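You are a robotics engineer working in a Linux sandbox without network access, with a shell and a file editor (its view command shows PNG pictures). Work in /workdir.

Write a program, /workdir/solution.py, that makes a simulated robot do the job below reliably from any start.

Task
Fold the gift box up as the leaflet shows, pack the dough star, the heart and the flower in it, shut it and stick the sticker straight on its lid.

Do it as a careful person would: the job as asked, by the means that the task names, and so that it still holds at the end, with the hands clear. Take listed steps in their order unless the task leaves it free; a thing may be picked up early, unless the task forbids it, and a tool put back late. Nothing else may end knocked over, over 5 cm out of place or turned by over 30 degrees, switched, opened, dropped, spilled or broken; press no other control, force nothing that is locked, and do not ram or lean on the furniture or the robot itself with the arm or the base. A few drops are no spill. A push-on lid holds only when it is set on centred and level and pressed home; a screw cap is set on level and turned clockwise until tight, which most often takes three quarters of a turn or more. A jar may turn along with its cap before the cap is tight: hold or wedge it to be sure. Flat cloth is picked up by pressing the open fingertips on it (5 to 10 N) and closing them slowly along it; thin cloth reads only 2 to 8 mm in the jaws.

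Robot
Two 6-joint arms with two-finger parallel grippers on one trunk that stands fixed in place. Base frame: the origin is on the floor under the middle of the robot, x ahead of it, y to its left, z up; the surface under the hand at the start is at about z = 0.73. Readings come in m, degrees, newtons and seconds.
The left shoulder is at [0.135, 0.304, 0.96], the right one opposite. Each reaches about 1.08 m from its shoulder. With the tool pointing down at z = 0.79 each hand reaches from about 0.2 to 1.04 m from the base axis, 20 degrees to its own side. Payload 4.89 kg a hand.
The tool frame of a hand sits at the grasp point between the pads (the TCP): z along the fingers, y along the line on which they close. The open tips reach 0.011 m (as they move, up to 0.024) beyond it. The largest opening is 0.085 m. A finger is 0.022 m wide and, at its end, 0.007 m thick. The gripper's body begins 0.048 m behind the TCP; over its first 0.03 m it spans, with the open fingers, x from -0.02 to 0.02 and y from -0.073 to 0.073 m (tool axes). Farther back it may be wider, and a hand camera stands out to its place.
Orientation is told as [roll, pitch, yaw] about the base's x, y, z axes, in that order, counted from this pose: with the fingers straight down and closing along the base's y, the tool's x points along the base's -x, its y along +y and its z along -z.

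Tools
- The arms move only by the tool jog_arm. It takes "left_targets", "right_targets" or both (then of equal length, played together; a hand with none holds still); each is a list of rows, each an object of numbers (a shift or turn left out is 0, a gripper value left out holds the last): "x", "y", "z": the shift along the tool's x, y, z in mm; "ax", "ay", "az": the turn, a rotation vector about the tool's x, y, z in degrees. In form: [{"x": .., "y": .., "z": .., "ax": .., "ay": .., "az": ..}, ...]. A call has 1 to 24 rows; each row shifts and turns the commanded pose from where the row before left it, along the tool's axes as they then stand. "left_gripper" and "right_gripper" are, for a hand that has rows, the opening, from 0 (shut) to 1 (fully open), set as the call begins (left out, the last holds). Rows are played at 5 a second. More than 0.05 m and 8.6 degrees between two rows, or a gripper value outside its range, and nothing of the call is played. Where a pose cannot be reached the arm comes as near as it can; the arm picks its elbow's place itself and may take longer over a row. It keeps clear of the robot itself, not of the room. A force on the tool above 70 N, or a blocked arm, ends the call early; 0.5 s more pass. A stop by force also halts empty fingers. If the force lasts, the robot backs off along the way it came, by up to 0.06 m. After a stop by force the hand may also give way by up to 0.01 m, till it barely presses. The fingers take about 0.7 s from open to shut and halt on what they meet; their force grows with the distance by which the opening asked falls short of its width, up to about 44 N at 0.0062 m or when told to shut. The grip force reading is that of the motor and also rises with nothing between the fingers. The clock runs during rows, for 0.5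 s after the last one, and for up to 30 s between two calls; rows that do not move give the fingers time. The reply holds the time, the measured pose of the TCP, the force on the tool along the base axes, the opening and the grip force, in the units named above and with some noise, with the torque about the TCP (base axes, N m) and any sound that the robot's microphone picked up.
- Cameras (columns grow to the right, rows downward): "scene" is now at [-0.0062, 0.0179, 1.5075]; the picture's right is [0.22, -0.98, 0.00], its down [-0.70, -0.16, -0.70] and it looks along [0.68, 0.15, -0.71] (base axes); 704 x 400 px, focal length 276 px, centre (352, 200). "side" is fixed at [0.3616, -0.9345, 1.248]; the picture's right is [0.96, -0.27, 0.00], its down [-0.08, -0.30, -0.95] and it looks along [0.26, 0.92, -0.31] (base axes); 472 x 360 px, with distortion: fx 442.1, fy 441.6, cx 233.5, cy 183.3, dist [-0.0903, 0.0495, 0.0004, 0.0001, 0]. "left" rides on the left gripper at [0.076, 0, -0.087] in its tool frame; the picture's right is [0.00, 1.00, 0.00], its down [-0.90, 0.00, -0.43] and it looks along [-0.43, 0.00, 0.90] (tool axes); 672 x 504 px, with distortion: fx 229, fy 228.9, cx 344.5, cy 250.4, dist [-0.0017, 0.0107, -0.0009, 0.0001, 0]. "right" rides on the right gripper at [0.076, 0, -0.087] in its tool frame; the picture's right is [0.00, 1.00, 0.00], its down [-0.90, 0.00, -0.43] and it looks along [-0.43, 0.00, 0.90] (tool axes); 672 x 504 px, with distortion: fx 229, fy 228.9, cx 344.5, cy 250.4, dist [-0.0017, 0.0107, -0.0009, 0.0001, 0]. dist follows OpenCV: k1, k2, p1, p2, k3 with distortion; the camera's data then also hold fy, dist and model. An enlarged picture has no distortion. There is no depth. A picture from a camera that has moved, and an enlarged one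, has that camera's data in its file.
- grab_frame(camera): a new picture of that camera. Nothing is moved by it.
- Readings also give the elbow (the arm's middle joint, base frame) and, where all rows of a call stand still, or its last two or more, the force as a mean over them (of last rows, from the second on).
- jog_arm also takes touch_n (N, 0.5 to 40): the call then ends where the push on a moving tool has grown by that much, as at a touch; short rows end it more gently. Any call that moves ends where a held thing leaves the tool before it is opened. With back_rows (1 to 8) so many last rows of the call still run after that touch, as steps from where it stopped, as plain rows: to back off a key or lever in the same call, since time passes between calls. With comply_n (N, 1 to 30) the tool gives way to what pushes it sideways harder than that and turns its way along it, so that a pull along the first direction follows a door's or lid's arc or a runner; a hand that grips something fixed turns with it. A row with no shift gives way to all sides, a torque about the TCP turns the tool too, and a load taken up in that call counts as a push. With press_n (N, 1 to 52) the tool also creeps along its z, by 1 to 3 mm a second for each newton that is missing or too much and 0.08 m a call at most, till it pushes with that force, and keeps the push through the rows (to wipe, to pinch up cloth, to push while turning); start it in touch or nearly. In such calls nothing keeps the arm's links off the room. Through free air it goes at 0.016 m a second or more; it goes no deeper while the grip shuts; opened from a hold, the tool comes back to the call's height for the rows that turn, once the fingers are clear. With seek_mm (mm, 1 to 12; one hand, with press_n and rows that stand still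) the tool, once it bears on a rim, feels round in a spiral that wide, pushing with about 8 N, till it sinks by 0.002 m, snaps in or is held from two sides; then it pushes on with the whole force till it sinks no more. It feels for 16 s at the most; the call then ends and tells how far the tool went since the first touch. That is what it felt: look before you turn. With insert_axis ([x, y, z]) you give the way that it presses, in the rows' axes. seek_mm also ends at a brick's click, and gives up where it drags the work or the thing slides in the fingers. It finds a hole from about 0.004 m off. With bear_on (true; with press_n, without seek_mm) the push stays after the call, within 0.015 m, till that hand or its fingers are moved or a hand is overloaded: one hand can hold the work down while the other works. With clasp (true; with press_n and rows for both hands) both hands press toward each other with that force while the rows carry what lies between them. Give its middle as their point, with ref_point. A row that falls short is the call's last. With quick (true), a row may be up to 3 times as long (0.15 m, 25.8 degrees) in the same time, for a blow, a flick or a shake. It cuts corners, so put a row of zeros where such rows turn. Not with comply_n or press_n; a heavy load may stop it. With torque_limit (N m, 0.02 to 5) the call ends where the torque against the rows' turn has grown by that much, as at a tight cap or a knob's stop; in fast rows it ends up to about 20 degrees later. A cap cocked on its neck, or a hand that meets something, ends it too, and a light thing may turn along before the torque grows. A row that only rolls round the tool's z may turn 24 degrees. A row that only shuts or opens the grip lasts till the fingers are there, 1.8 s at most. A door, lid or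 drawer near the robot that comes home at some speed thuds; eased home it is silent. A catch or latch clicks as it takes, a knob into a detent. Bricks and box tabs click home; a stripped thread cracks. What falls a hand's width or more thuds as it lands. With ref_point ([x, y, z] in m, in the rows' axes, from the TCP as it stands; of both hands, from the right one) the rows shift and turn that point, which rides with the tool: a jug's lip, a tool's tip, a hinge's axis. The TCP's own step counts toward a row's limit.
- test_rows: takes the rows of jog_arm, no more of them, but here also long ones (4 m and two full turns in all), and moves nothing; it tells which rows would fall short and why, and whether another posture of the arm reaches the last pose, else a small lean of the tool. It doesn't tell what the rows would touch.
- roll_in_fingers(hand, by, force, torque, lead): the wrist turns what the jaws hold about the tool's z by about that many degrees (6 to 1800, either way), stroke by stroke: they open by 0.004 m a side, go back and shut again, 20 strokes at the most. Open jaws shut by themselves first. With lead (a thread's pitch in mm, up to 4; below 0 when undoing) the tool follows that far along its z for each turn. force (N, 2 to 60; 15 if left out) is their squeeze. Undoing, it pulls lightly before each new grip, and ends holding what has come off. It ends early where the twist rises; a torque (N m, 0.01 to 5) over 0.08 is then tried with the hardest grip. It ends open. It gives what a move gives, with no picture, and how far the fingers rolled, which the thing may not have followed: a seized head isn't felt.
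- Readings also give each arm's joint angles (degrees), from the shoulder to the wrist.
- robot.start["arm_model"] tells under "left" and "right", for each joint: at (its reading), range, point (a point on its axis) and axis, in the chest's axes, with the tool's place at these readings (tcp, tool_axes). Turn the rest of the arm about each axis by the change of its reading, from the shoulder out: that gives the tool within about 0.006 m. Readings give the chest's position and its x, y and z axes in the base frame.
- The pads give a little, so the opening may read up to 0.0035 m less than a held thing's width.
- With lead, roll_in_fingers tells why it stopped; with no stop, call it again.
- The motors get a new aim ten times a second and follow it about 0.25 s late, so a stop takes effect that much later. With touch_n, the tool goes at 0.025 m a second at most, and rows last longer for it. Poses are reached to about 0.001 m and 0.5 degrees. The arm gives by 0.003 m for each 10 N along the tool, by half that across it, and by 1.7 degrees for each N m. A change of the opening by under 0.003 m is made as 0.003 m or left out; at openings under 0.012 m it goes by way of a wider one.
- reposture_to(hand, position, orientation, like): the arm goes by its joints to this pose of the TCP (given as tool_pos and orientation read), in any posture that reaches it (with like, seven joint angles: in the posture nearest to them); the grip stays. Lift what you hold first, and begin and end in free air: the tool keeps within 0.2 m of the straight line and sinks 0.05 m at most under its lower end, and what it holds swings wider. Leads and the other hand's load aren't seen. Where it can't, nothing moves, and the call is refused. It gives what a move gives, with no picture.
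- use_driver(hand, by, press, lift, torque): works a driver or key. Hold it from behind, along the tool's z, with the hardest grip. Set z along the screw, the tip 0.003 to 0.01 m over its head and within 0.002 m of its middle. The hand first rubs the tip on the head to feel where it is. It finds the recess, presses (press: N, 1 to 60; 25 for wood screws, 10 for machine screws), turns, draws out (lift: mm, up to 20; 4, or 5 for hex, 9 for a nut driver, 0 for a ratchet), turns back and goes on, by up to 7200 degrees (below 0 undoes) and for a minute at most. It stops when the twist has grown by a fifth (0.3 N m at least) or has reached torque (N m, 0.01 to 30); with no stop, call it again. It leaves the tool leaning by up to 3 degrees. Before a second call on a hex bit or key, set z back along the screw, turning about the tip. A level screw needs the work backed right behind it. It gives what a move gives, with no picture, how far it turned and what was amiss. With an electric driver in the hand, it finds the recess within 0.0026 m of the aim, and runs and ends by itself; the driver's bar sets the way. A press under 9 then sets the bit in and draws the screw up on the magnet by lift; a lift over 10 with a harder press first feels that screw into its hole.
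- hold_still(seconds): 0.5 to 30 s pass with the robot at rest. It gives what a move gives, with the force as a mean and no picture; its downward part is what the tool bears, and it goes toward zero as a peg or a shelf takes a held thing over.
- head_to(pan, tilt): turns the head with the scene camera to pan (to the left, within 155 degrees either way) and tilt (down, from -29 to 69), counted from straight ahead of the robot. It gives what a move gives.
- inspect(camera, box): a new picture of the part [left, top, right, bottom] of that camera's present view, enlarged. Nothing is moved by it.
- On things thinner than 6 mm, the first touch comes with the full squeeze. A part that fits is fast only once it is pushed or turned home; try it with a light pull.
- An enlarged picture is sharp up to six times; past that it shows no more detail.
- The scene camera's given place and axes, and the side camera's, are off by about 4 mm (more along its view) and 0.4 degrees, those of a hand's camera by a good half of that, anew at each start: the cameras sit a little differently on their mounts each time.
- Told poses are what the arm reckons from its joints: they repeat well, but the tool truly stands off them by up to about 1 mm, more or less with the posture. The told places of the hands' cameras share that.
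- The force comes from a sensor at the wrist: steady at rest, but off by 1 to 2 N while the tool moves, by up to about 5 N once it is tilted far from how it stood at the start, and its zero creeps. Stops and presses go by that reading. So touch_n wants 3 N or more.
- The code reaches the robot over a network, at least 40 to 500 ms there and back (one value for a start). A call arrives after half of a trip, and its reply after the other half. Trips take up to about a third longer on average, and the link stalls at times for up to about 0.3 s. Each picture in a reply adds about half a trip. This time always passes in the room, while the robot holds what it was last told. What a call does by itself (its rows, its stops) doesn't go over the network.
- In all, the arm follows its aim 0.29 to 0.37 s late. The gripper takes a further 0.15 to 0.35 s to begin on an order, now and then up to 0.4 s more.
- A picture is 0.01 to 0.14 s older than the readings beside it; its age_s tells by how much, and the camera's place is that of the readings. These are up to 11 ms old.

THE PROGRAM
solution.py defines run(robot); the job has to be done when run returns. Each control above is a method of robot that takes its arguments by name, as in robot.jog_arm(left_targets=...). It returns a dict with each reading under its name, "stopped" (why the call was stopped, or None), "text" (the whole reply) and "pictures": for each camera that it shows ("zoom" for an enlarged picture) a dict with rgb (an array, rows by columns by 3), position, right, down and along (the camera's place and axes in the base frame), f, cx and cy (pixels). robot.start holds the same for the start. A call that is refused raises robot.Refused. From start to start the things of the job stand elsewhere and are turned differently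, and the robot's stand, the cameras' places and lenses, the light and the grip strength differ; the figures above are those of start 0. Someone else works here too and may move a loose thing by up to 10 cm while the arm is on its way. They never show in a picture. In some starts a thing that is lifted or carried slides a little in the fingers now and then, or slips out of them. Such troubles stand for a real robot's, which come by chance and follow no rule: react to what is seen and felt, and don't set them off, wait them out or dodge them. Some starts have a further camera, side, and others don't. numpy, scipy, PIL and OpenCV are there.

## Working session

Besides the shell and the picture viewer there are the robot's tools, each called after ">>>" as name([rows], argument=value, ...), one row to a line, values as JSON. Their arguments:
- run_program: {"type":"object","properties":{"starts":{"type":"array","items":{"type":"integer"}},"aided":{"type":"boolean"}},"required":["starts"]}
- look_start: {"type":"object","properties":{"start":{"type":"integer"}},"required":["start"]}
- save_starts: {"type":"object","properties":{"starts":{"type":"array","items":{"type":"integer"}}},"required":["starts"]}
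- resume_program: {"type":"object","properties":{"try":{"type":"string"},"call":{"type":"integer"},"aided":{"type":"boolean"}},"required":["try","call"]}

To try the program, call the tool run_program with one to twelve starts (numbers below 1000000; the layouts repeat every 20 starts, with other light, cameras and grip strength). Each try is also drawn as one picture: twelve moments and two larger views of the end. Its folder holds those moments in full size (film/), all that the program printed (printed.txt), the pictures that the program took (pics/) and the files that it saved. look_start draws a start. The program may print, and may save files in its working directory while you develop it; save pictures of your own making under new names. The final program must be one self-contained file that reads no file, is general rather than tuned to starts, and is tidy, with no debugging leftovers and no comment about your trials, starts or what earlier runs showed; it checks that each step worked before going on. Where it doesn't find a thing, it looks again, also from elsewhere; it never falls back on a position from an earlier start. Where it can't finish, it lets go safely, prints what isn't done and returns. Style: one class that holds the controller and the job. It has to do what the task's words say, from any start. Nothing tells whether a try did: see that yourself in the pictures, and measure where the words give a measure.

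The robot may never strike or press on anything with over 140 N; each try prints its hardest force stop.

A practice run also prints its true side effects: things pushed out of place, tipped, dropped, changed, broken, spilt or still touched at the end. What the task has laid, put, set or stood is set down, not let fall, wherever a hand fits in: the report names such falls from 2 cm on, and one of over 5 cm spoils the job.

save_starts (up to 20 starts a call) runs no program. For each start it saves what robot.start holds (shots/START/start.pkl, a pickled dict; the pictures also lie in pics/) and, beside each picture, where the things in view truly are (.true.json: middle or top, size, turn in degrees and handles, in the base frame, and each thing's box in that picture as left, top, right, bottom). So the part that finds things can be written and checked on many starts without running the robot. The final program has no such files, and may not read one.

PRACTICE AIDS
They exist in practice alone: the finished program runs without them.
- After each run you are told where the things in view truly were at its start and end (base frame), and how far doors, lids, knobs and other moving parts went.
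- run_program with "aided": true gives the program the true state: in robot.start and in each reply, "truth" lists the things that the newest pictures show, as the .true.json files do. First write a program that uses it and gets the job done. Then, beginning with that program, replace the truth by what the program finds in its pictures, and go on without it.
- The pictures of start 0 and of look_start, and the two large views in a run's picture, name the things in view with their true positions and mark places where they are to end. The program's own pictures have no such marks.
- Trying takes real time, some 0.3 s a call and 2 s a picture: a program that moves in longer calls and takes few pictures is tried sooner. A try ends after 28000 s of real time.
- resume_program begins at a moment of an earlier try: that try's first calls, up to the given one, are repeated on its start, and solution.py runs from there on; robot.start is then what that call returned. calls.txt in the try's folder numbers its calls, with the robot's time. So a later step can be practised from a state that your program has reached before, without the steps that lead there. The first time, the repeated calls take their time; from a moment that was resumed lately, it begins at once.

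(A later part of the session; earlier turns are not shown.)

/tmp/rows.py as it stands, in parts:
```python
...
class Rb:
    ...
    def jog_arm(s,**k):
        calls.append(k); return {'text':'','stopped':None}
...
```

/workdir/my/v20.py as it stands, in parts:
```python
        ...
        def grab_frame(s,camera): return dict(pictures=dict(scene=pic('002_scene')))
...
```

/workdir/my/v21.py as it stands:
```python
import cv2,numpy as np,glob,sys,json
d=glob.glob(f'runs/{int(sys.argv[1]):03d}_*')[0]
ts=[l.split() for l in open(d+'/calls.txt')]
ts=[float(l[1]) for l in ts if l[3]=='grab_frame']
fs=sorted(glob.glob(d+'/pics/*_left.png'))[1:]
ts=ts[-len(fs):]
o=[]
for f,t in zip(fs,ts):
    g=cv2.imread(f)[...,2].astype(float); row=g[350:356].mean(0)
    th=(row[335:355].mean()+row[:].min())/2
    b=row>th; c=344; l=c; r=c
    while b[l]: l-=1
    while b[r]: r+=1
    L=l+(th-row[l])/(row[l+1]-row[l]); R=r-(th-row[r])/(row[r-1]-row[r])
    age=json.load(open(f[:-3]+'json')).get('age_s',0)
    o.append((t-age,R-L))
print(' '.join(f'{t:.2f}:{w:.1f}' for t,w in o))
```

>>> run_program(starts=[50,71,72,73,45,41,58,57], aided=true)

```text
start 50: the program ran to its end; ended at 366 s after 267 calls; force stops 0; side effects: none; picture: runs/092_start50/film.png
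truly, at the start (base frame, m): gift box middle [0.664, 0.053, 0.731], turned -107.0 degrees; dough star middle [0.834, 0.434, 0.739], turned 124.0 degrees; gift box inside top [0.668, 0.052, 0.733], turned -107.0 degrees; heart middle [0.78, 0.271, 0.739], turned 62.0 degrees; flower middle [0.921, 0.308, 0.739], turned -65.0 degrees; sticker middle [0.738, -0.282, 0.805], turned -83.0 degrees; gift box right inner wall middle [0.611, -0.116, 0.731], turned to 0.0 degrees (shut 90.0, open 0.0); gift box right wall top middle [0.62, -0.087, 0.731], turned to 0.0 degrees (shut 90.0, open 0.0); gift box right front ear middle [0.552, -0.027, 0.731], turned to -0.0 degrees (shut 90.0, open 0.0); gift box right outer wall middle [0.629, -0.057, 0.731], turned to -0.0 degrees (shut 90.0, open 0.0); gift box left front ear middle [0.618, 0.183, 0.731], turned to -0.0 degrees (shut 90.0, open 0.0); gift box right back ear middle [0.71, -0.076, 0.731], turned to 0.0 degrees (shut 90.0, open 0.0); leg piece middle [0.679, 0.549, 0.735], turned 25.0 degrees; gift box left inner wall middle [0.717, 0.223, 0.731], turned to 0.0 degrees (shut 90.0, open 0.0); gift box left wall top middle [0.708, 0.194, 0.731], turned to 0.0 degrees (shut 90.0, open 0.0); gift box front wall middle [0.584, 0.078, 0.731], turned to 0.0 degrees (shut 90.0, open 0.0)
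truly, at the end (base frame, m): gift box middle [0.637, 0.044, 0.732], turned -90.0 degrees; dough star middle [0.827, 0.431, 0.738], turned 110.0 degrees; gift box inside top [0.641, 0.044, 0.733], turned -90.0 degrees; heart middle [0.781, 0.272, 0.739], turned 62.0 degrees; flower middle [0.92, 0.31, 0.739], turned -64.0 degrees; sticker middle [0.738, -0.282, 0.805], turned -83.0 degrees; gift box left lid wing middle [0.805, 0.141, 0.732], turned to 0.0 degrees (shut 90.0, open 0.0); tail knob middle [0.86, 0.535, 0.747], turned -90.0 degrees; gift box leaflet middle [1.091, 0.08, 0.863], turned -90.0 degrees; gift box left back ear middle [0.72, 0.154, 0.732], turned to 0.0 degrees (shut 90.0, open 0.0); dough bead middle [0.76, 0.535, 0.748], turned 90.0 degrees; gift box tuck flap middle [0.883, 0.044, 0.732], turned to -0.0 degrees (shut 90.0, open 0.0); gift box lid middle [0.804, 0.044, 0.732], turned to -0.0 degrees (shut 90.0, open 0.0); gift box left inner wall middle [0.637, 0.221, 0.732], turned to 0.1 degrees (shut 90.0, open 0.0); gift box left wall top middle [0.637, 0.191, 0.732], turned to -0.1 degrees (shut 90.0, open 0.0); gift box left outer wall middle [0.637, 0.16, 0.732], turned to 0.0 degrees (shut 90.0, open 0.0)
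truly, parts that move: gift box right inner wall turns from 90 (shut) to 0 (open) degrees: 0 at the start, 0 to 0.4 on the way, 0.4 at the end; gift box right wall top turns from 90 (shut) to 0 (open) degrees: 0 at the start, -0.3 to 0.4 on the way, -0.3 at the end; gift box right front ear turns from 90 (shut) to 0 (open) degrees: -0 at the start, -0 to -0 on the way, 0 at the end; gift box right outer wall turns from 90 (shut) to 0 (open) degrees: -0 at the start, -0 to -0 on the way, -0 at the end; gift box left front ear turns from 90 (shut) to 0 (open) degrees: -0 at the start, -0 to -0 on the way, 0 at the end; gift box right back ear turns from 90 (shut) to 0 (open) degrees: 0 at the start, 0 to 0.1 on the way, 0.1 at the end; gift box left inner wall turns from 90 (shut) to 0 (open) degrees: 0 at the start, 0 to 0.2 on the way, 0.1 at the end; gift box left wall top turns from 90 (shut) to 0 (open) degrees: 0 at the start, -0.1 to 0 on the way, -0.1 at the end

start 71: the program ran to its end; ended at 394 s after 274 calls; force stops 0; side effects: none; picture: runs/092_start71/film.png
truly, at the start (base frame, m): gift box middle [0.529, 0.006, 0.731], turned -147.0 degrees; dough star middle [0.695, 0.384, 0.739], turned -159.0 degrees; gift box inside top [0.531, 0.003, 0.733], turned -147.0 degrees; heart middle [0.437, 0.209, 0.739], turned -143.0 degrees; flower middle [0.577, 0.302, 0.739], turned 152.0 degrees; sticker middle [0.535, -0.294, 0.805], turned -125.0 degrees; gift box lid middle [0.619, -0.134, 0.731], turned to -0.0 degrees (shut 90.0, open 0.0); dough bead middle [0.56, 0.485, 0.748], turned 90.0 degrees; gift box left lid wing middle [0.701, -0.082, 0.731], turned to 0.0 degrees (shut 90.0, open 0.0); gift box back wall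 middle [0.575, -0.065, 0.731], turned to -0.0 degrees (shut 90.0, open 0.0); leg piece middle [0.479, 0.499, 0.735], turned 25.0 degrees; gift box left back ear middle [0.666, -0.004, 0.731], turned to 0.0 degrees (shut 90.0, open 0.0); gift box tuck flap middle [0.662, -0.2, 0.731], turned to -0.0 degrees (shut 90.0, open 0.0); gift box right lid wing middle [0.538, -0.187, 0.731], turned to 0.0 degrees (shut 90.0, open 0.0); gift box right back ear middle [0.482, -0.123, 0.731], turned to 0.0 degrees (shut 90.0, open 0.0); gift box left outer wall middle [0.626, 0.069, 0.731], turned to -0.0 degrees (shut 90.0, open 0.0)
truly, at the end (base frame, m): gift box middle [0.442, -0.015, 0.732], turned -90.0 degrees; dough star middle [0.685, 0.384, 0.739], turned -177.0 degrees; gift box inside top [0.446, -0.015, 0.733], turned -90.0 degrees; heart middle [0.438, 0.221, 0.739], turned -158.0 degrees; flower middle [0.576, 0.3, 0.739], turned 152.0 degrees; sticker middle [0.535, -0.294, 0.805], turned -125.0 degrees; dough bead middle [0.56, 0.485, 0.748], turned 90.0 degrees; gift box left inner wall middle [0.441, 0.162, 0.732], turned to 0.1 degrees (shut 90.0, open 0.0); tail knob middle [0.66, 0.485, 0.747], turned -90.0 degrees; leg piece middle [0.479, 0.499, 0.735], turned 25.0 degrees; gift box left wall top middle [0.441, 0.132, 0.732], turned to -0.1 degrees (shut 90.0, open 0.0); gift box left back ear middle [0.524, 0.095, 0.732], turned to 0.1 degrees (shut 90.0, open 0.0); gift box left lid wing middle [0.609, 0.082, 0.732], turned to 0.1 degrees (shut 90.0, open 0.0); gift box left outer wall middle [0.441, 0.101, 0.732], turned to 0.0 degrees (shut 90.0, open 0.0); yellow two-by-three brick middle [0.479, -0.547, 0.742], turned 90.0 degrees; white two-by-two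 brick middle [0.543, -0.541, 0.742], turned 90.0 degrees
truly, parts that move: gift box lid turns from 90 (shut) to 0 (open) degrees: -0 at the start, -0 to -0 on the way, 0 at the end; gift box left lid wing turns from 90 (shut) to 0 (open) degrees: 0 at the start, 0 to 0.1 on the way, 0.1 at the end; gift box back wall turns from 90 (shut) to 0 (open) degrees: -0 at the start, -0 to -0 on the way, 0 at the end; gift box left back ear turns from 90 (shut) to 0 (open) degrees: 0 at the start, 0 to 0.1 on the way, 0.1 at the end; gift box tuck flap turns from 90 (shut) to 0 (open) degrees: -0 at the start, -0 to 0.3 on the way, 0.3 at the end; gift box right lid wing turns from 90 (shut) to 0 (open) degrees: 0 at the start, 0 to 0.7 on the way, 0.7 at the end; gift box right back ear turns from 90 (shut) to 0 (open) degrees: 0 at the start, 0 to 0.8 on the way, 0.7 at the end; gift box left outer wall turns from 90 (shut) to 0 (open) degrees: -0 at the start, -0.1 to -0 on the way, 0 at the end

start 72: the program ran to its end; ended at 555 s after 315 calls; force stops 0; side effects: none; picture: runs/092_start72/film.png
truly, at the start (base frame, m): gift box middle [0.632, -0.092, 0.731], turned 54.0 degrees; dough star middle [0.821, 0.26, 0.739], turned 106.0 degrees; gift box inside top [0.628, -0.09, 0.733], turned 54.0 degrees; heart middle [0.667, 0.266, 0.739], turned -159.0 degrees; flower middle [0.598, 0.192, 0.739], turned 103.0 degrees; sticker middle [0.622, -0.387, 0.805], turned -59.0 degrees; dough bead middle [0.66, 0.435, 0.748], turned 90.0 degrees; tail knob middle [0.76, 0.435, 0.747], turned -90.0 degrees; gift box left front ear middle [0.633, -0.229, 0.731], turned to -0.0 degrees (shut 90.0, open 0.0); gift box left outer wall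 middle [0.563, -0.185, 0.731], turned to -0.0 degrees (shut 90.0, open 0.0); gift box front wall middle [0.699, -0.142, 0.731], turned to 0.0 degrees (shut 90.0, open 0.0); gift box left wall top middle [0.544, -0.21, 0.731], turned to 0.0 degrees (shut 90.0, open 0.0); sticker feeder middle [0.673, -0.356, 0.767], turned -59.0 degrees; gift box right inner wall middle [0.737, 0.051, 0.731], turned to 0.0 degrees (shut 90.0, open 0.0); gift box right lid wing middle [0.554, 0.086, 0.731], turned to 0.0 degrees (shut 90.0, open 0.0); gift box right back ear middle [0.63, 0.045, 0.731], turned to 0.0 degrees (shut 90.0, open 0.0)
truly, at the end (base frame, m): gift box middle [0.539, -0.04, 0.732], turned -90.0 degrees; dough star middle [0.825, 0.258, 0.739], turned 102.0 degrees; gift box inside top [0.543, -0.04, 0.733], turned -90.0 degrees; heart middle [0.665, 0.265, 0.739], turned -161.0 degrees; flower middle [0.596, 0.193, 0.739], turned 104.0 degrees; sticker middle [0.622, -0.387, 0.805], turned -59.0 degrees; gift box left inner wall middle [0.539, 0.137, 0.732], turned to 0.2 degrees (shut 90.0, open 0.0); gift box left wall top middle [0.539, 0.107, 0.732], turned to -0.2 degrees (shut 90.0, open 0.0); gift box left back ear middle [0.622, 0.07, 0.732], turned to 1.2 degrees (shut 90.0, open 0.0); gift box left outer wall middle [0.539, 0.076, 0.732], turned to 0.0 degrees (shut 90.0, open 0.0); gift box left lid wing middle [0.707, 0.057, 0.732], turned to 1.1 degrees (shut 90.0, open 0.0); gift box left front ear middle [0.456, 0.07, 0.732], turned to 0.1 degrees (shut 90.0, open 0.0); dough bead middle [0.66, 0.435, 0.748], turned 90.0 degrees; leg piece middle [0.579, 0.449, 0.735], turned 25.0 degrees; gift box back wall middle [0.623, -0.04, 0.732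], turned to -0.0 degrees (shut 90.0, open 0.0); gift box lid middle [0.706, -0.04, 0.732], turned to 0.0 degrees (shut 90.0, open 0.0)
truly, parts that move: gift box left front ear turns from 90 (shut) to 0 (open) degrees: -0 at the start, -0 to 0.1 on the way, 0.1 at the end; gift box left outer wall turns from 90 (shut) to 0 (open) degrees: -0 at the start, -0 to -0 on the way, 0 at the end; gift box front wall turns from 90 (shut) to 0 (open) degrees: 0 at the start, 0 to 0.2 on the way, 0.2 at the end; gift box left wall top turns from 90 (shut) to 0 (open) degrees: 0 at the start, -0.2 to 0 on the way, -0.2 at the end; gift box right inner wall turns from 90 (shut) to 0 (open) degrees: 0 at the start, 0 to 0.2 on the way, 0.2 at the end; gift box right lid wing turns from 90 (shut) to 0 (open) degrees: 0 at the start, 0 to 0.3 on the way, 0.3 at the end; gift box right back ear turns from 90 (shut) to 0 (open) degrees: 0 at the start, 0 to 0.3 on the way, 0.3 at the end; gift box lid turns from 90 (shut) to 0 (open) degrees: -0 at the start, -0 to -0 on the way, 0 at the end

start 73: the program ran to its end; ended at 389 s after 252 calls; force stops 0; side effects: none; picture: runs/092_start73/film.png
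truly, at the start (base frame, m): gift box middle [0.565, -0.099, 0.731], turned -106.0 degrees; dough star middle [0.662, 0.181, 0.739], turned -171.0 degrees; gift box inside top [0.569, -0.1, 0.733], turned -106.0 degrees; heart middle [0.55, 0.272, 0.739], turned -91.0 degrees; flower middle [0.553, 0.192, 0.739], turned -111.0 degrees; sticker middle [0.635, -0.337, 0.805], turned -91.0 degrees; tail knob middle [0.71, 0.385, 0.747], turned -90.0 degrees; dough bead middle [0.61, 0.385, 0.748], turned 90.0 degrees; gift box right outer wall middle [0.533, -0.21, 0.731], turned to -0.0 degrees (shut 90.0, open 0.0); gift box right wall top middle [0.524, -0.24, 0.731], turned to 0.0 degrees (shut 90.0, open 0.0); leg piece middle [0.529, 0.399, 0.735], turned 25.0 degrees; gift box right inner wall middle [0.516, -0.269, 0.731], turned to 0.0 degrees (shut 90.0, open 0.0); gift box right front ear middle [0.455, -0.181, 0.731], turned to -0.0 degrees (shut 90.0, open 0.0); gift box right back ear middle [0.614, -0.227, 0.731], turned to 0.0 degrees (shut 90.0, open 0.0); gift box front wall middle [0.485, -0.075, 0.731], turned to 0.0 degrees (shut 90.0, open 0.0); dough bead middle [0.53, 0.5, 0.748], turned 90.0 degrees
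truly, at the end (base frame, m): gift box middle [0.491, -0.098, 0.732], turned -90.0 degrees; dough star middle [0.668, 0.18, 0.739], turned -166.0 degrees; gift box inside top [0.495, -0.098, 0.733], turned -90.0 degrees; heart middle [0.549, 0.27, 0.739], turned -93.0 degrees; flower middle [0.554, 0.189, 0.739], turned -111.0 degrees; sticker middle [0.635, -0.337, 0.805], turned -91.0 degrees; gift box left inner wall middle [0.492, 0.079, 0.732], turned to 0.2 degrees (shut 90.0, open 0.0); gift box left wall top middle [0.492, 0.049, 0.732], turned to -0.2 degrees (shut 90.0, open 0.0); gift box left outer wall middle [0.492, 0.018, 0.732], turned to 0.0 degrees (shut 90.0, open 0.0); gift box left back ear middle [0.574, 0.011, 0.732], turned to 0.1 degrees (shut 90.0, open 0.0); dough bead middle [0.61, 0.385, 0.748], turned 90.0 degrees; leg piece middle [0.529, 0.399, 0.735], turned 25.0 degrees; gift box left front ear middle [0.409, 0.012, 0.732], turned to 0.0 degrees (shut 90.0, open 0.0); gift box left lid wing middle [0.659, -0.002, 0.732], turned to 0.3 degrees (shut 90.0, open 0.0); tail knob middle [0.71, 0.385, 0.747], turned -90.0 degrees; black round brick middle [0.518, -0.589, 0.742], turned 90.0 degrees
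truly, parts that move: gift box right outer wall turns from 90 (shut) to 0 (open) degrees: -0 at the start, -0 to -0 on the way, 0 at the end; gift box right wall top turns from 90 (shut) to 0 (open) degrees: 0 at the start, -0.3 to 0 on the way, -0.3 at the end; gift box right inner wall turns from 90 (shut) to 0 (open) degrees: 0 at the start, 0 to 0.4 on the way, 0.4 at the end; gift box right front ear turns from 90 (shut) to 0 (open) degrees: -0 at the start, -0 to -0 on the way, 0 at the end; gift box right back ear turns from 90 (shut) to 0 (open) degrees: 0 at the start, 0 to 0.1 on the way, 0.1 at the end; gift box front wall turns from 90 (shut) to 0 (open) degrees: 0 at the start, 0 to 0 on the way, 0 at the end; gift box lid turns from 90 (shut) to 0 (open) degrees: -0 at the start, -0 to 0.1 on the way, 0 at the end; gift box back wall turns from 90 (shut) to 0 (open) degrees: -0 at the start, -0 to -0 on the way, -0 at the end

start 45: the program ran to its end; ended at 272 s after 222 calls; force stops 0; side effects: none; picture: runs/092_start45/film.png
truly, at the start (base frame, m): gift box middle [0.457, 0.064, 0.731], turned -92.0 degrees; dough star middle [0.463, 0.375, 0.739], turned -78.0 degrees; gift box inside top [0.461, 0.064, 0.733], turned -92.0 degrees; heart middle [0.582, 0.286, 0.739], turned 91.0 degrees; flower middle [0.731, 0.275, 0.739], turned -64.0 degrees; sticker middle [0.618, -0.226, 0.805], turned -92.0 degrees; sticker feeder middle [0.678, -0.227, 0.767], turned -92.0 degrees; dough bead middle [0.56, 0.485, 0.748], turned 90.0 degrees; gift box right lid wing middle [0.622, -0.037, 0.731], turned to 0.0 degrees (shut 90.0, open 0.0); gift box right back ear middle [0.536, -0.047, 0.731], turned to 0.0 degrees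 (shut 90.0, open 0.0); tail knob middle [0.66, 0.485, 0.747], turned -90.0 degrees; dough bead middle [0.48, 0.6, 0.748], turned 90.0 degrees; gift box right inner wall middle [0.452, -0.113, 0.731], turned to 0.0 degrees (shut 90.0, open 0.0); leg piece middle [0.479, 0.499, 0.735], turned 25.0 degrees; gift box right wall top middle [0.453, -0.082, 0.731], turned to 0.0 degrees (shut 90.0, open 0.0); gift box right outer wall middle [0.454, -0.052, 0.731], turned to -0.0 degrees (shut 90.0, open 0.0)
truly, at the end (base frame, m): gift box middle [0.441, 0.063, 0.732], turned -90.0 degrees; dough star middle [0.47, 0.37, 0.739], turned -65.0 degrees; gift box inside top [0.445, 0.063, 0.733], turned -90.0 degrees; heart middle [0.584, 0.285, 0.739], turned 92.0 degrees; flower middle [0.731, 0.274, 0.739], turned -64.0 degrees; sticker middle [0.618, -0.226, 0.805], turned -92.0 degrees; gift box left lid wing middle [0.609, 0.159, 0.732], turned to 0.0 degrees (shut 90.0, open 0.0); tail knob middle [0.66, 0.485, 0.747], turned -90.0 degrees; gift box tuck flap middle [0.686, 0.062, 0.732], turned to -0.0 degrees (shut 90.0, open 0.0); gift box left back ear middle [0.524, 0.172, 0.732], turned to 0.0 degrees (shut 90.0, open 0.0); gift box lid middle [0.607, 0.062, 0.732], turned to 0.0 degrees (shut 90.0, open 0.0); gift box leaflet middle [0.891, 0.03, 0.863], turned -90.0 degrees; dough bead middle [0.56, 0.485, 0.748], turned 90.0 degrees; yellow two-by-three brick middle [0.479, -0.547, 0.742], turned 90.0 degrees; white two-by-two brick middle [0.543, -0.541, 0.742], turned 90.0 degrees; black round brick middle [0.468, -0.489, 0.742], turned 90.0 degrees
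truly, parts that move: gift box right lid wing turns from 90 (shut) to 0 (open) degrees: 0 at the start, 0 to 0 on the way, 0 at the end; gift box right back ear turns from 90 (shut) to 0 (open) degrees: 0 at the start, 0 to 0 on the way, 0 at the end; gift box right inner wall turns from 90 (shut) to 0 (open) degrees: 0 at the start, 0 to 0.1 on the way, 0.1 at the end; gift box right wall top turns from 90 (shut) to 0 (open) degrees: 0 at the start, -0.1 to 0 on the way, -0.1 at the end; gift box right outer wall turns from 90 (shut) to 0 (open) degrees: -0 at the start, -0 to -0 on the way, 0 at the end; gift box left inner wall turns from 90 (shut) to 0 (open) degrees: 0 at the start, 0 to 0.3 on the way, 0.2 at the end; gift box left wall top turns from 90 (shut) to 0 (open) degrees: 0 at the start, -0.2 to 0 on the way, -0.2 at the end; gift box left outer wall turns from 90 (shut) to 0 (open) degrees: -0 at the start, -0 to -0 on the way, 0 at the end

start 41: the program ran to its end; ended at 332 s after 232 calls; force stops 0; side effects: none; picture: runs/092_start41/film.png
truly, at the start (base frame, m): gift box middle [0.571, -0.043, 0.731], turned -105.0 degrees; dough star middle [0.54, 0.266, 0.739], turned -55.0 degrees; gift box inside top [0.575, -0.044, 0.733], turned -105.0 degrees; heart middle [0.85, 0.325, 0.739], turned -35.0 degrees; flower middle [0.636, 0.213, 0.739], turned -166.0 degrees; sticker middle [0.703, -0.315, 0.805], turned -117.0 degrees; dough bead middle [0.66, 0.435, 0.748], turned 90.0 degrees; leg piece middle [0.579, 0.449, 0.735], turned 25.0 degrees; gift box right outer wall middle [0.541, -0.155, 0.731], turned to -0.0 degrees (shut 90.0, open 0.0); gift box right wall top middle [0.533, -0.185, 0.731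], turned to 0.0 degrees (shut 90.0, open 0.0); gift box right inner wall middle [0.525, -0.214, 0.731], turned to 0.0 degrees (shut 90.0, open 0.0); gift box right front ear middle [0.463, -0.128, 0.731], turned to -0.0 degrees (shut 90.0, open 0.0); gift box right back ear middle [0.622, -0.171, 0.731], turned to 0.0 degrees (shut 90.0, open 0.0); dough bead middle [0.58, 0.55, 0.748], turned 90.0 degrees; tail knob middle [0.76, 0.435, 0.747], turned -90.0 degrees; gift box front wall middle [0.49, -0.021, 0.731], turned to 0.0 degrees (shut 90.0, open 0.0)
truly, at the end (base frame, m): gift box middle [0.541, -0.056, 0.732], turned -91.0 degrees; dough star middle [0.539, 0.263, 0.739], turned -54.0 degrees; gift box inside top [0.545, -0.056, 0.733], turned -91.0 degrees; heart middle [0.852, 0.324, 0.739], turned -36.0 degrees; flower middle [0.638, 0.213, 0.739], turned -164.0 degrees; sticker middle [0.703, -0.315, 0.805], turned -117.0 degrees; gift box left inner wall middle [0.543, 0.121, 0.732], turned to 0.2 degrees (shut 90.0, open 0.0); gift box left wall top middle [0.543, 0.091, 0.732], turned to -0.2 degrees (shut 90.0, open 0.0); gift box left back ear middle [0.625, 0.053, 0.732], turned to 0.0 degrees (shut 90.0, open 0.0); gift box left outer wall middle [0.542, 0.06, 0.732], turned to 0.0 degrees (shut 90.0, open 0.0); gift box left lid wing middle [0.71, 0.039, 0.732], turned to 0.0 degrees (shut 90.0, open 0.0); dough bead middle [0.66, 0.435, 0.748], turned 90.0 degrees; gift box left front ear middle [0.46, 0.055, 0.732], turned to 0.0 degrees (shut 90.0, open 0.0); leg piece middle [0.579, 0.449, 0.735], turned 25.0 degrees; tail knob middle [0.76, 0.435, 0.747], turned -90.0 degrees; gift box back wall middle [0.625, -0.057, 0.732], turned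 to -0.0 degrees (shut 90.0, open 0.0)
truly, parts that move: gift box right outer wall turns from 90 (shut) to 0 (open) degrees: -0 at the start, -0 to -0 on the way, 0 at the end; gift box right wall top turns from 90 (shut) to 0 (open) degrees: 0 at the start, -0.1 to 0 on the way, -0.1 at the end; gift box right inner wall turns from 90 (shut) to 0 (open) degrees: 0 at the start, 0 to 0.1 on the way, 0.1 at the end; gift box right front ear turns from 90 (shut) to 0 (open) degrees: -0 at the start, -0 to -0 on the way, 0 at the end; gift box right back ear turns from 90 (shut) to 0 (open) degrees: 0 at the start, 0 to 0 on the way, 0 at the end; gift box front wall turns from 90 (shut) to 0 (open) degrees: 0 at the start, 0 to 0 on the way, 0 at the end; gift box left inner wall turns from 90 (shut) to 0 (open) degrees: 0 at the start, 0 to 0.3 on the way, 0.2 at the end; gift box left wall top turns from 90 (shut) to 0 (open) degrees: 0 at the start, -0.3 to 0 on the way, -0.2 at the end

start 58: the program ran to its end; ended at 391 s after 250 calls; force stops 0; side effects: none; picture: runs/092_start58/film.png
truly, at the start (base frame, m): gift box middle [0.564, -0.02, 0.731], turned -100.0 degrees; dough star middle [0.755, 0.278, 0.739], turned -167.0 degrees; gift box inside top [0.568, -0.021, 0.733], turned -100.0 degrees; heart middle [0.556, 0.33, 0.739], turned -95.0 degrees; flower middle [0.606, 0.251, 0.739], turned 112.0 degrees; sticker middle [0.55, -0.313, 0.805], turned -83.0 degrees; gift box right wall top middle [0.538, -0.164, 0.731], turned to 0.0 degrees (shut 90.0, open 0.0); gift box right outer wall middle [0.543, -0.134, 0.731], turned to -0.0 degrees (shut 90.0, open 0.0); gift box right inner wall middle [0.532, -0.194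, 0.731], turned to 0.0 degrees (shut 90.0, open 0.0); gift box right front ear middle [0.463, -0.113, 0.731], turned to -0.0 degrees (shut 90.0, open 0.0); gift box right back ear middle [0.625, -0.143, 0.731], turned to 0.0 degrees (shut 90.0, open 0.0); sticker feeder middle [0.61, -0.306, 0.767], turned -83.0 degrees; tail knob middle [0.71, 0.435, 0.747], turned -90.0 degrees; dough bead middle [0.61, 0.435, 0.748], turned 90.0 degrees; gift box front wall middle [0.481, -0.005, 0.731], turned to 0.0 degrees (shut 90.0, open 0.0); gift box back wall middle [0.647, -0.035, 0.731], turned to -0.0 degrees (shut 90.0, open 0.0)
truly, at the end (base frame, m): gift box middle [0.489, 0.02, 0.732], turned -88.0 degrees; dough star middle [0.754, 0.278, 0.739], turned -146.0 degrees; gift box inside top [0.493, 0.02, 0.733], turned -88.0 degrees; heart middle [0.555, 0.33, 0.739], turned -95.0 degrees; flower middle [0.607, 0.25, 0.739], turned 111.0 degrees; sticker middle [0.55, -0.313, 0.805], turned -83.0 degrees; gift box left back ear middle [0.568, 0.132, 0.732], turned to 0.1 degrees (shut 90.0, open 0.0); gift box left inner wall middle [0.483, 0.197, 0.732], turned to -0.0 degrees (shut 90.0, open 0.0); gift box left wall top middle [0.484, 0.167, 0.732], turned to 1.1 degrees (shut 90.0, open 0.0); gift box left lid wing middle [0.653, 0.123, 0.732], turned to 0.1 degrees (shut 90.0, open 0.0); gift box left outer wall middle [0.485, 0.136, 0.731], turned to -0.0 degrees (shut 90.0, open 0.0); dough bead middle [0.61, 0.435, 0.748], turned 90.0 degrees; leg piece middle [0.529, 0.449, 0.735], turned 25.0 degrees; tail knob middle [0.71, 0.435, 0.747], turned -90.0 degrees; gift box left front ear middle [0.403, 0.127, 0.732], turned to 0.0 degrees (shut 90.0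, open 0.0); gift box back wall middle [0.573, 0.023, 0.732], turned to 0.0 degrees (shut 90.0, open 0.0)
truly, parts that move: gift box right wall top turns from 90 (shut) to 0 (open) degrees: 0 at the start, 0 to 0 on the way, 0 at the end; gift box right outer wall turns from 90 (shut) to 0 (open) degrees: -0 at the start, -0 to -0 on the way, 0 at the end; gift box right inner wall turns from 90 (shut) to 0 (open) degrees: 0 at the start, 0 to 0 on the way, 0 at the end; gift box right front ear turns from 90 (shut) to 0 (open) degrees: -0 at the start, -0 to -0 on the way, -0 at the end; gift box right back ear turns from 90 (shut) to 0 (open) degrees: 0 at the start, 0 to 0.1 on the way, 0.1 at the end; gift box front wall turns from 90 (shut) to 0 (open) degrees: 0 at the start, 0 to 0.1 on the way, 0.1 at the end; gift box back wall turns from 90 (shut) to 0 (open) degrees: -0 at the start, -0 to -0 on the way, 0 at the end; gift box left outer wall turns from 90 (shut) to 0 (open) degrees: -0 at the start, -0.1 to -0 on the way, -0 at the end

start 57: the program ran to its end; ended at 361 s after 277 calls; force stops 0; side effects: none; picture: runs/092_start57/film.png
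truly, at the start (base frame, m): gift box middle [0.585, 0.07, 0.731], turned -99.0 degrees; dough star middle [0.653, 0.349, 0.739], turned 0.0 degrees; gift box inside top [0.589, 0.07, 0.733], turned -99.0 degrees; heart middle [0.786, 0.366, 0.739], turned -122.0 degrees; flower middle [0.786, 0.216, 0.739], turned -129.0 degrees; sticker middle [0.6, -0.253, 0.805], turned -117.0 degrees; sticker feeder middle [0.653, -0.28, 0.767], turned -117.0 degrees; gift box right inner wall middle [0.556, -0.104, 0.731], turned to 0.0 degrees (shut 90.0, open 0.0); gift box right wall top middle [0.561, -0.074, 0.731], turned to 0.0 degrees (shut 90.0, open 0.0); gift box right outer wall middle [0.566, -0.044, 0.731], turned to -0.0 degrees (shut 90.0, open 0.0); gift box right back ear middle [0.648, -0.051, 0.731], turned to 0.0 degrees (shut 90.0, open 0.0); gift box left inner wall middle [0.614, 0.245, 0.731], turned to 0.0 degrees (shut 90.0, open 0.0); gift box left front ear middle [0.521, 0.192, 0.731], turned to -0.0 degrees (shut 90.0, open 0.0); gift box left wall top middle [0.609, 0.215, 0.731], turned to 0.0 degrees (shut 90.0, open 0.0); gift box left outer wall middle [0.604, 0.185, 0.731], turned to -0.0 degrees (shut 90.0, open 0.0); gift box right front ear middle [0.485, -0.024, 0.731], turned to -0.0 degrees (shut 90.0, open 0.0)
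truly, at the end (base frame, m): gift box middle [0.54, 0.064, 0.732], turned -91.0 degrees; dough star middle [0.65, 0.349, 0.739], turned -21.0 degrees; gift box inside top [0.544, 0.064, 0.733], turned -91.0 degrees; heart middle [0.787, 0.369, 0.739], turned -121.0 degrees; flower middle [0.786, 0.218, 0.739], turned -127.0 degrees; sticker middle [0.6, -0.253, 0.805], turned -117.0 degrees; gift box left lid wing middle [0.709, 0.159, 0.732], turned to 0.0 degrees (shut 90.0, open 0.0); gift box tuck flap middle [0.785, 0.061, 0.732], turned to -0.0 degrees (shut 90.0, open 0.0); gift box left back ear middle [0.624, 0.173, 0.732], turned to 0.0 degrees (shut 90.0, open 0.0); gift box lid middle [0.707, 0.062, 0.732], turned to 0.0 degrees (shut 90.0, open 0.0); gift box back wall middle [0.624, 0.063, 0.732], turned to 0.0 degrees (shut 90.0, open 0.0); gift box leaflet middle [0.991, 0.03, 0.863], turned -90.0 degrees; gift box left wall top middle [0.542, 0.211, 0.732], turned to -0.2 degrees (shut 90.0, open 0.0); gift box left inner wall middle [0.542, 0.241, 0.732], turned to 0.2 degrees (shut 90.0, open 0.0); gift box left outer wall middle [0.542, 0.18, 0.732], turned to 0.0 degrees (shut 90.0, open 0.0); tail knob middle [0.76, 0.485, 0.747], turned -90.0 degrees
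truly, parts that move: gift box right inner wall turns from 90 (shut) to 0 (open) degrees: 0 at the start, 0 to 0.2 on the way, 0.2 at the end; gift box right wall top turns from 90 (shut) to 0 (open) degrees: 0 at the start, -0.2 to 0 on the way, -0.2 at the end; gift box right outer wall turns from 90 (shut) to 0 (open) degrees: -0 at the start, -0 to -0 on the way, 0 at the end; gift box right back ear turns from 90 (shut) to 0 (open) degrees: 0 at the start, 0 to 0 on the way, 0 at the end; gift box left inner wall turns from 90 (shut) to 0 (open) degrees: 0 at the start, 0 to 0.4 on the way, 0.2 at the end; gift box left front ear turns from 90 (shut) to 0 (open) degrees: -0 at the start, -0 to -0 on the way, 0 at the end; gift box left wall top turns from 90 (shut) to 0 (open) degrees: 0 at the start, -0.3 to 0 on the way, -0.2 at the end; gift box left outer wall turns from 90 (shut) to 0 (open) degrees: -0 at the start, -0 to -0 on the way, 0 at the end
```

```bash
cd /workdir; for d in runs/092_*; do echo $d $(grep "^\[1\]\|^\[2\]\|FAIL\|Letting\|Trace" $d/log.txt | cut -c1-70); grep LAD $d/log.txt; done
```

```text
runs/092_start41 [1] calibrate the head camera #14 t=23 err(-5.5,1.4,-0.1) [2] star #24 t=41 err(-1.0,0.5,-0.1)
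LAD star 54.2@54.0:0.2 53.7@54.0:0.0 53.2@53.2:0.4 52.7@53.5:0.6 [lift 0.0 0.1 slip(10.6,-2.2,17.6) t0] 52.2@52.9:0.5 51.7@52.1:0.8 51.2@51.5:1.1 50.7@51.2:0.8+0.4s EVENT
LAD heart 50.2@50.4:0.1 49.9@49.6:0.0 49.5@49.6:0.1 49.1@49.6:0.1 48.8@49.3:1.0 [lift 0.9 0.8 slip(-1.0,0.2,0.4) t0] 48.4@49.3:0.6 48.1@48.7:1.4 47.7@48.7:2.1 47.4@48.4:2.3
LAD flower 47.7@47.9:0.1 47.4@47.9:0.0 47.0@47.3:0.8 [lift 0.0 0.1 slip(5.7,2.6,18.5) t0] 46.6@47.3:0.1 46.3@46.5:0.5 45.9@46.5:0.3 45.6@45.9:1.0 45.2@45.6:1.4 44.9@45.9:2.7
runs/092_start45 [1] calibrate the head camera #14 t=19 err(-3.8,5.1,0.2) [2] star #24 t=34 err(-0.7,1.8,0.4)
LAD star 54.2@54.2:0.1 53.7@54.2:0.2 53.2@53.6:0.3 52.7@52.8:0.5 [lift 0.0 0.0 slip(-5.9,9.2,34.9) t0] 52.2@50.8:1.3 51.7@52.2:0.5 51.2@51.1:0.5 50.7@50.4:0.2+0.3s EVENT
LAD heart 50.2@50.0:0.0 49.9@50.0:0.0+0.4s 49.5@50.0:0.1 49.1@49.3:0.3 48.8@49.7:0.5 [lift 0.4 0.6 slip(3.1,-0.2,6.6) t21] 48.4@48.6:1.1 48.1@48.6:2.1 47.7@48.3:2.4
LAD flower 47.7@48.3:0.1 47.4@47.3:0.2 47.0@47.3:0.1 46.6@46.9:1.1 [lift 0.9 0.8 slip(-1.5,-0.1,3.1) t15] 46.3@47.3:0.9 45.9@46.5:1.0 45.6@46.5:1.9 45.2@45.8:2.3
runs/092_start50 [1] calibrate the head camera #23 t=39 err(7.1,-12.9,0.1) [2] star #33 t=55 err(0.1,0.6,-0.1)
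LAD star 54.2@54.5:0.1 53.7@54.5:0.0 53.2@53.5:0.5 [lift 0.1 0.0 slip(16.7,2.8,14.7) t0] 52.7@52.5:0.3 52.2@52.8:0.5 51.7@52.1:0.3 51.2@51.2:0.5 50.7@51.2:0.6 50.2@50.5:0.9 49.7@50.5:1.2 49.2@49.2:0.9 48.7@47.2:0.8 48.2@48.5:0.2 47.7@48.5:0.1
LAD heart 50.2@50.2:0.0 49.9@50.2:0.0 49.5@50.2:0.1 49.1@49.2:0.3 48.8@49.5:0.6 [lift 0.5 0.4 slip(1.1,0.3,0.7) t2] 48.4@48.8:1.4 48.1@49.2:0.9 47.7@48.8:1.7+0.3s 47.4@48.5:2.7
LAD flower 47.7@47.5:0.1 47.4@47.5:0.1 47.0@47.5:0.0 46.6@46.9:0.9 [lift 0.8 1.0 slip(-0.3,-0.3,0.3) t1] 46.3@47.2:0.8 45.9@46.5:1.4 45.6@45.9:2.2 45.2@45.9:2.6
runs/092_start57 [1] calibrate the head camera #14 t=22 err(-3.4,10.0,-0.3) [2] star #24 t=37 err(-0.8,0.4,-0.2)
LAD star 54.2@53.9:0.1 53.7@53.9:0.1 53.2@53.6:0.5 [lift 0.1 0.1 slip(12.2,0.9,16.9) t0] 52.7@53.3:0.1 52.2@52.4:0.1 51.7@51.2:0.1 51.2@51.2:0.1 50.7@50.8:0.7 50.2@50.8:0.5 49.7@50.5:0.7+0.4s 49.2@49.9:0.9 48.7@49.3:1.0 48.2@48.7:1.0 47.7@48.4:0.9
LAD heart 50.2@50.8:0.1 49.9@49.9:0.1 49.5@49.9:0.1 49.1@49.3:0.6 [lift 0.5 0.6 slip(-0.2,1.2,0.3) t0] 48.8@49.6:0.4 48.4@49.3:1.1 48.1@48.7:1.5 47.7@48.7:1.8 47.4@48.7:1.8 47.0@48.7:1.8 46.7@48.4:3.4+0.4s
LAD flower 47.7@47.7:0.0 47.4@47.7:0.0 47.0@47.1:0.7 [lift 0.6 0.8 slip(-0.4,-0.3,0.4) t0] 46.6@47.7:0.7 46.3@46.8:1.0 45.9@46.8:1.1 45.6@46.5:1.9 45.2@46.5:1.7 44.9@46.5:2.1+0.5s 44.5@45.6:3.2+0.5s
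runs/092_start58 [1] calibrate the head camera #15 t=30 err(6.6,-1.8,0.5) [2] star #25 t=50 err(-0.2,1.3,0.2)
LAD star 54.2@54.3:0.1 53.7@54.3:0.1 53.2@53.7:0.3 52.7@52.8:0.7 [lift 0.0 0.1 slip(12.9,-4.8,15.1) t0] 52.2@52.8:0.4 51.7@51.9:0.4 51.2@51.3:0.4 50.7@51.3:0.5 50.2@50.4:0.7 49.7@49.5:0.5 49.2@49.5:0.1 48.7@48.9:0.4 48.2@48.9:0.3 47.7@48.0:0.1
LAD heart 50.2@50.7:0.1 49.9@49.5:0.1 49.5@49.5:0.1 49.1@49.5:0.1 48.8@49.2:0.9 [lift 0.9 1.0 slip(0.2,0.2,0.1) t1] 48.4@49.2:0.7 48.1@48.9:1.5 47.7@48.3:2.4
LAD flower 47.7@48.0:0.0 47.4@47.7:0.7 [lift 0.6 0.3 slip(-0.1,0.1,0.2) t0] 47.0@47.1:0.1 46.6@46.8:1.3 46.3@46.8:0.5 45.9@46.5:1.4 45.6@45.9:2.3
runs/092_start71 [1] calibrate the head camera #41 t=80 err(4.4,14.5,-0.4) [2] star #51 t=97 err(-0.5,0.5,-0.4)
LAD star 54.2@54.2:0.1 53.7@54.2:0.0 53.2@53.6:0.5 [lift 0.0 0.0 slip(15.6,-3.8,14.6) t0] 52.7@53.3:0.1 52.2@52.4:0.3 51.7@51.5:0.8 51.2@52.1:1.0 50.7@51.2:1.0+0.4s 50.2@50.5:0.8 49.7@49.3:1.3 49.2@49.6:1.0 48.7@48.7:1.3 48.2@48.4:1.4 47.7@47.7:1.1+0.4s
LAD heart 50.2@50.8:0.1 49.9@49.6:0.1 49.5@49.6:0.1 49.1@49.3:0.6 [lift 0.4 0.8 slip(-0.6,-0.1,0.2) t0] 48.8@49.3:0.7+0.4s 48.4@48.7:1.8 48.1@49.3:1.0 47.7@48.7:2.3
LAD flower 47.7@48.4:0.0 47.4@47.1:0.1 47.0@47.1:0.1 46.6@46.8:0.8 [lift 0.8 1.0 slip(0.5,0.5,-0.6) t0] 46.3@47.1:1.2 45.9@46.5:1.8 45.6@45.9:2.5
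runs/092_start72 [1] calibrate the head camera #77 t=170 err(-2.3,-1.9,-0.3) [2] star #87 t=192 err(-0.1,-0.4,-0.2)
LAD star 54.2@54.3:0.1 53.7@54.3:0.0 53.2@53.6:0.7 [lift 0.1 0.1 slip(9.6,-1.6,17.2) t0] 52.7@52.8:0.6 52.2@51.2:1.1 51.7@52.5:0.6 51.2@51.5:1.1 50.7@50.7:1.2 50.2@50.4:1.2+0.5s 49.7@49.9:1.4 49.2@48.9:2.0+0.4s 48.7@48.9:2.0+0.4s 48.2@48.9:2.2 47.7@48.1:2.8+0.4s
LAD heart 50.2@50.4:0.1 49.9@50.4:0.0 49.5@49.7:0.2 49.1@49.7:0.0 48.8@49.7:0.0 48.4@48.9:1.3 [lift 1.1 1.0 slip(-0.1,0.3,0.0) t0] 48.1@48.9:2.1 47.7@48.4:2.3
LAD flower 47.7@47.6:0.0 47.4@47.6:0.0 47.0@47.6:0.1 46.6@46.8:0.5 [lift 0.6 0.5 slip(-0.0,-0.7,-0.3) t0] 46.3@47.3:0.9 45.9@46.8:1.0 45.6@46.3:1.6 45.2@46.0:2.4
runs/092_start73 [1] calibrate the head camera #24 t=50 err(9.1,2.3,0.4) [2] star #34 t=69 err(0.5,-0.3,0.2)
LAD star 54.2@54.0:0.1 53.7@54.0:0.2 53.2@53.6:0.6 [lift 0.1 0.0 slip(8.3,2.8,17.3) t0] 52.7@53.6:0.6 52.2@52.8:0.7+0.4s 51.7@51.9:0.8 51.2@51.2:0.9 50.7@49.6:1.8 50.2@50.4:0.9 49.7@50.0:1.4+0.4s 49.2@49.6:1.6+0.5s 48.7@49.1:1.4+0.4s 48.2@48.0:3.1+0.4s
LAD heart 50.2@50.0:0.0 49.9@50.0:0.1 49.5@49.1:0.4 49.1@49.6:0.2+0.4s 48.8@49.6:0.4 48.4@48.9:0.9 [lift 1.3 1.0 slip(-0.6,0.9,-0.2) t0] 48.1@48.9:2.5
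LAD flower 47.7@48.4:0.1 47.4@47.2:0.0 47.0@47.2:0.0 46.6@47.2:0.0 46.3@46.3:0.7 [lift 0.6 0.5 slip(4.3,0.7,3.5) t26] 45.9@46.8:0.8 45.6@46.3:1.2+0.4s 45.2@46.1:2.4
```

```bash
cd /workdir; cat > my/x_dough.py <<'E'
import numpy as np
def run(robot):
    def P(*a): open('log.txt','a').write(' '.join(map(str,a))+'\n')
    H='left'
    def show(tag,r):
        P(tag,f"t{r['t']:.2f} o{1000*r[H+'_opening']:.1f} f{r[H+'_gripper_force']}",r[H+'_ft_force'],r['stopped'] or '')
    def grip(o,x=0.0):
        r=robot.jog_arm(left_targets=[{'z':x}]+[{'x':0.0}]*4,left_gripper=o/85); show(f'ask{o:.1f}',r)
    grip(52.2,-6.0); grip(48.9)
    r=robot.jog_arm(left_targets=[{'z':6.0}],left_gripper=45.6/85); show('ask45.6',r)
    for i in range(18):
        r=robot.grab_frame(camera='left')
    show('hold',robot.hold_still(seconds=0.5))
E
cp my/x_dough.py solution.py
```

```text
(no output)
```

>>> resume_program(try="085_start45", call=246)

```text
start 45: the program ran to its end; ended at 498 s after 22 calls; force stops 0; side effects: home flower is still touched; picture: runs/093_start45/film.png
truly, at the start (base frame, m): gift box middle [0.457, 0.064, 0.731], turned -92.0 degrees; dough star middle [0.463, 0.375, 0.739], turned -78.0 degrees; gift box inside top [0.461, 0.064, 0.733], turned -92.0 degrees; heart middle [0.582, 0.286, 0.739], turned 91.0 degrees; flower middle [0.731, 0.275, 0.739], turned -64.0 degrees; sticker middle [0.618, -0.226, 0.805], turned -92.0 degrees; sticker feeder middle [0.678, -0.227, 0.767], turned -92.0 degrees; dough bead middle [0.56, 0.485, 0.748], turned 90.0 degrees; gift box right lid wing middle [0.622, -0.037, 0.731], turned to 0.0 degrees (shut 90.0, open 0.0); gift box right back ear middle [0.536, -0.047, 0.731], turned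 to 0.0 degrees (shut 90.0, open 0.0); tail knob middle [0.66, 0.485, 0.747], turned -90.0 degrees; dough bead middle [0.48, 0.6, 0.748], turned 90.0 degrees; gift box right inner wall middle [0.452, -0.113, 0.731], turned to 0.0 degrees (shut 90.0, open 0.0); leg piece middle [0.479, 0.499, 0.735], turned 25.0 degrees; gift box right wall top middle [0.453, -0.082, 0.731], turned to 0.0 degrees (shut 90.0, open 0.0); gift box right outer wall middle [0.454, -0.052, 0.731], turned to -0.0 degrees (shut 90.0, open 0.0)
truly, at the end (base frame, m): gift box middle [0.429, 0.062, 0.731], turned -89.0 degrees; dough star middle [0.458, 0.109, 0.742], turned -83.0 degrees; gift box inside top [0.433, 0.062, 0.733], turned -89.0 degrees; heart middle [0.407, 0.068, 0.742], turned 94.0 degrees; flower middle [0.731, 0.274, 0.739], turned -65.0 degrees; sticker middle [0.618, -0.226, 0.805], turned -92.0 degrees; tail knob middle [0.66, 0.485, 0.747], turned -90.0 degrees; dough bead middle [0.56, 0.485, 0.748], turned 90.0 degrees; gift box leaflet middle [0.891, 0.03, 0.863], turned -90.0 degrees; gift box left lid wing middle [0.467, 0.141, 0.843], turned to 87.5 degrees (shut 90.0, open 0.0); yellow two-by-three brick middle [0.479, -0.547, 0.742], turned 90.0 degrees; gift box back wall middle [0.486, 0.063, 0.759], turned to 89.3 degrees (shut 90.0, open 0.0); gift box left outer wall middle [0.428, 0.151, 0.759], turned to 89.5 degrees (shut 90.0, open 0.0); white two-by-two brick middle [0.543, -0.541, 0.742], turned 90.0 degrees; gift box left wall top middle [0.428, 0.147, 0.787], turned to 82.6 degrees (shut 90.0, open 0.0); gift box left inner wall middle [0.428, 0.143, 0.76], turned to 96.6 degrees (shut 90.0, open 0.0)
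truly, parts that move: gift box right lid wing turns from 90 (shut) to 0 (open) degrees: 0 at the start, 0 to 0 on the way, 0 at the end; gift box right back ear turns from 90 (shut) to 0 (open) degrees: 0 at the start, 0 to 0 on the way, 0 at the end; gift box right inner wall turns from 90 (shut) to 0 (open) degrees: 0 at the start, 0 to 0 on the way, 0 at the end; gift box right wall top turns from 90 (shut) to 0 (open) degrees: 0 at the start, 0 to 0 on the way, 0 at the end; gift box right outer wall turns from 90 (shut) to 0 (open) degrees: -0 at the start, -0 to -0 on the way, -0 at the end; gift box left lid wing turns from 90 (shut) to 0 (open) degrees: 87.5 at the start, 87.5 to 87.5 on the way, 87.5 at the end; gift box back wall turns from 90 (shut) to 0 (open) degrees: 89.3 at the start, 89.3 to 89.3 on the way, 89.3 at the end; gift box left outer wall turns from 90 (shut) to 0 (open) degrees: 89.5 at the start, 89.5 to 89.5 on the way, 89.5 at the end
```

```bash
cd /workdir; cut -c1-250 runs/093_start45/log.txt; python3 my/v21.py 93
```

```text
ask52.2 t492.40 o52.2 f0.0 [0.2, 0.1, 0.4] 
ask48.9 t494.10 o48.6 f0.2 [0.3, 0.1, 0.4] 
ask45.6 t495.50 o43.7 f21.8 [0.4, 0.0, 2.0] 
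hold t498.20 o45.8 f0.4 [0.2, 0.3, 0.6] 
495.58:100.6 495.66:117.3 495.77:121.5 495.88:121.6 495.95:121.5 496.06:117.7 496.16:101.5 496.26:101.7 496.37:101.8 496.47:101.9 496.58:101.8 496.69:101.8 496.76:101.8 496.77:101.8 496.88:101.8 496.98:101.8 497.06:101.8
```

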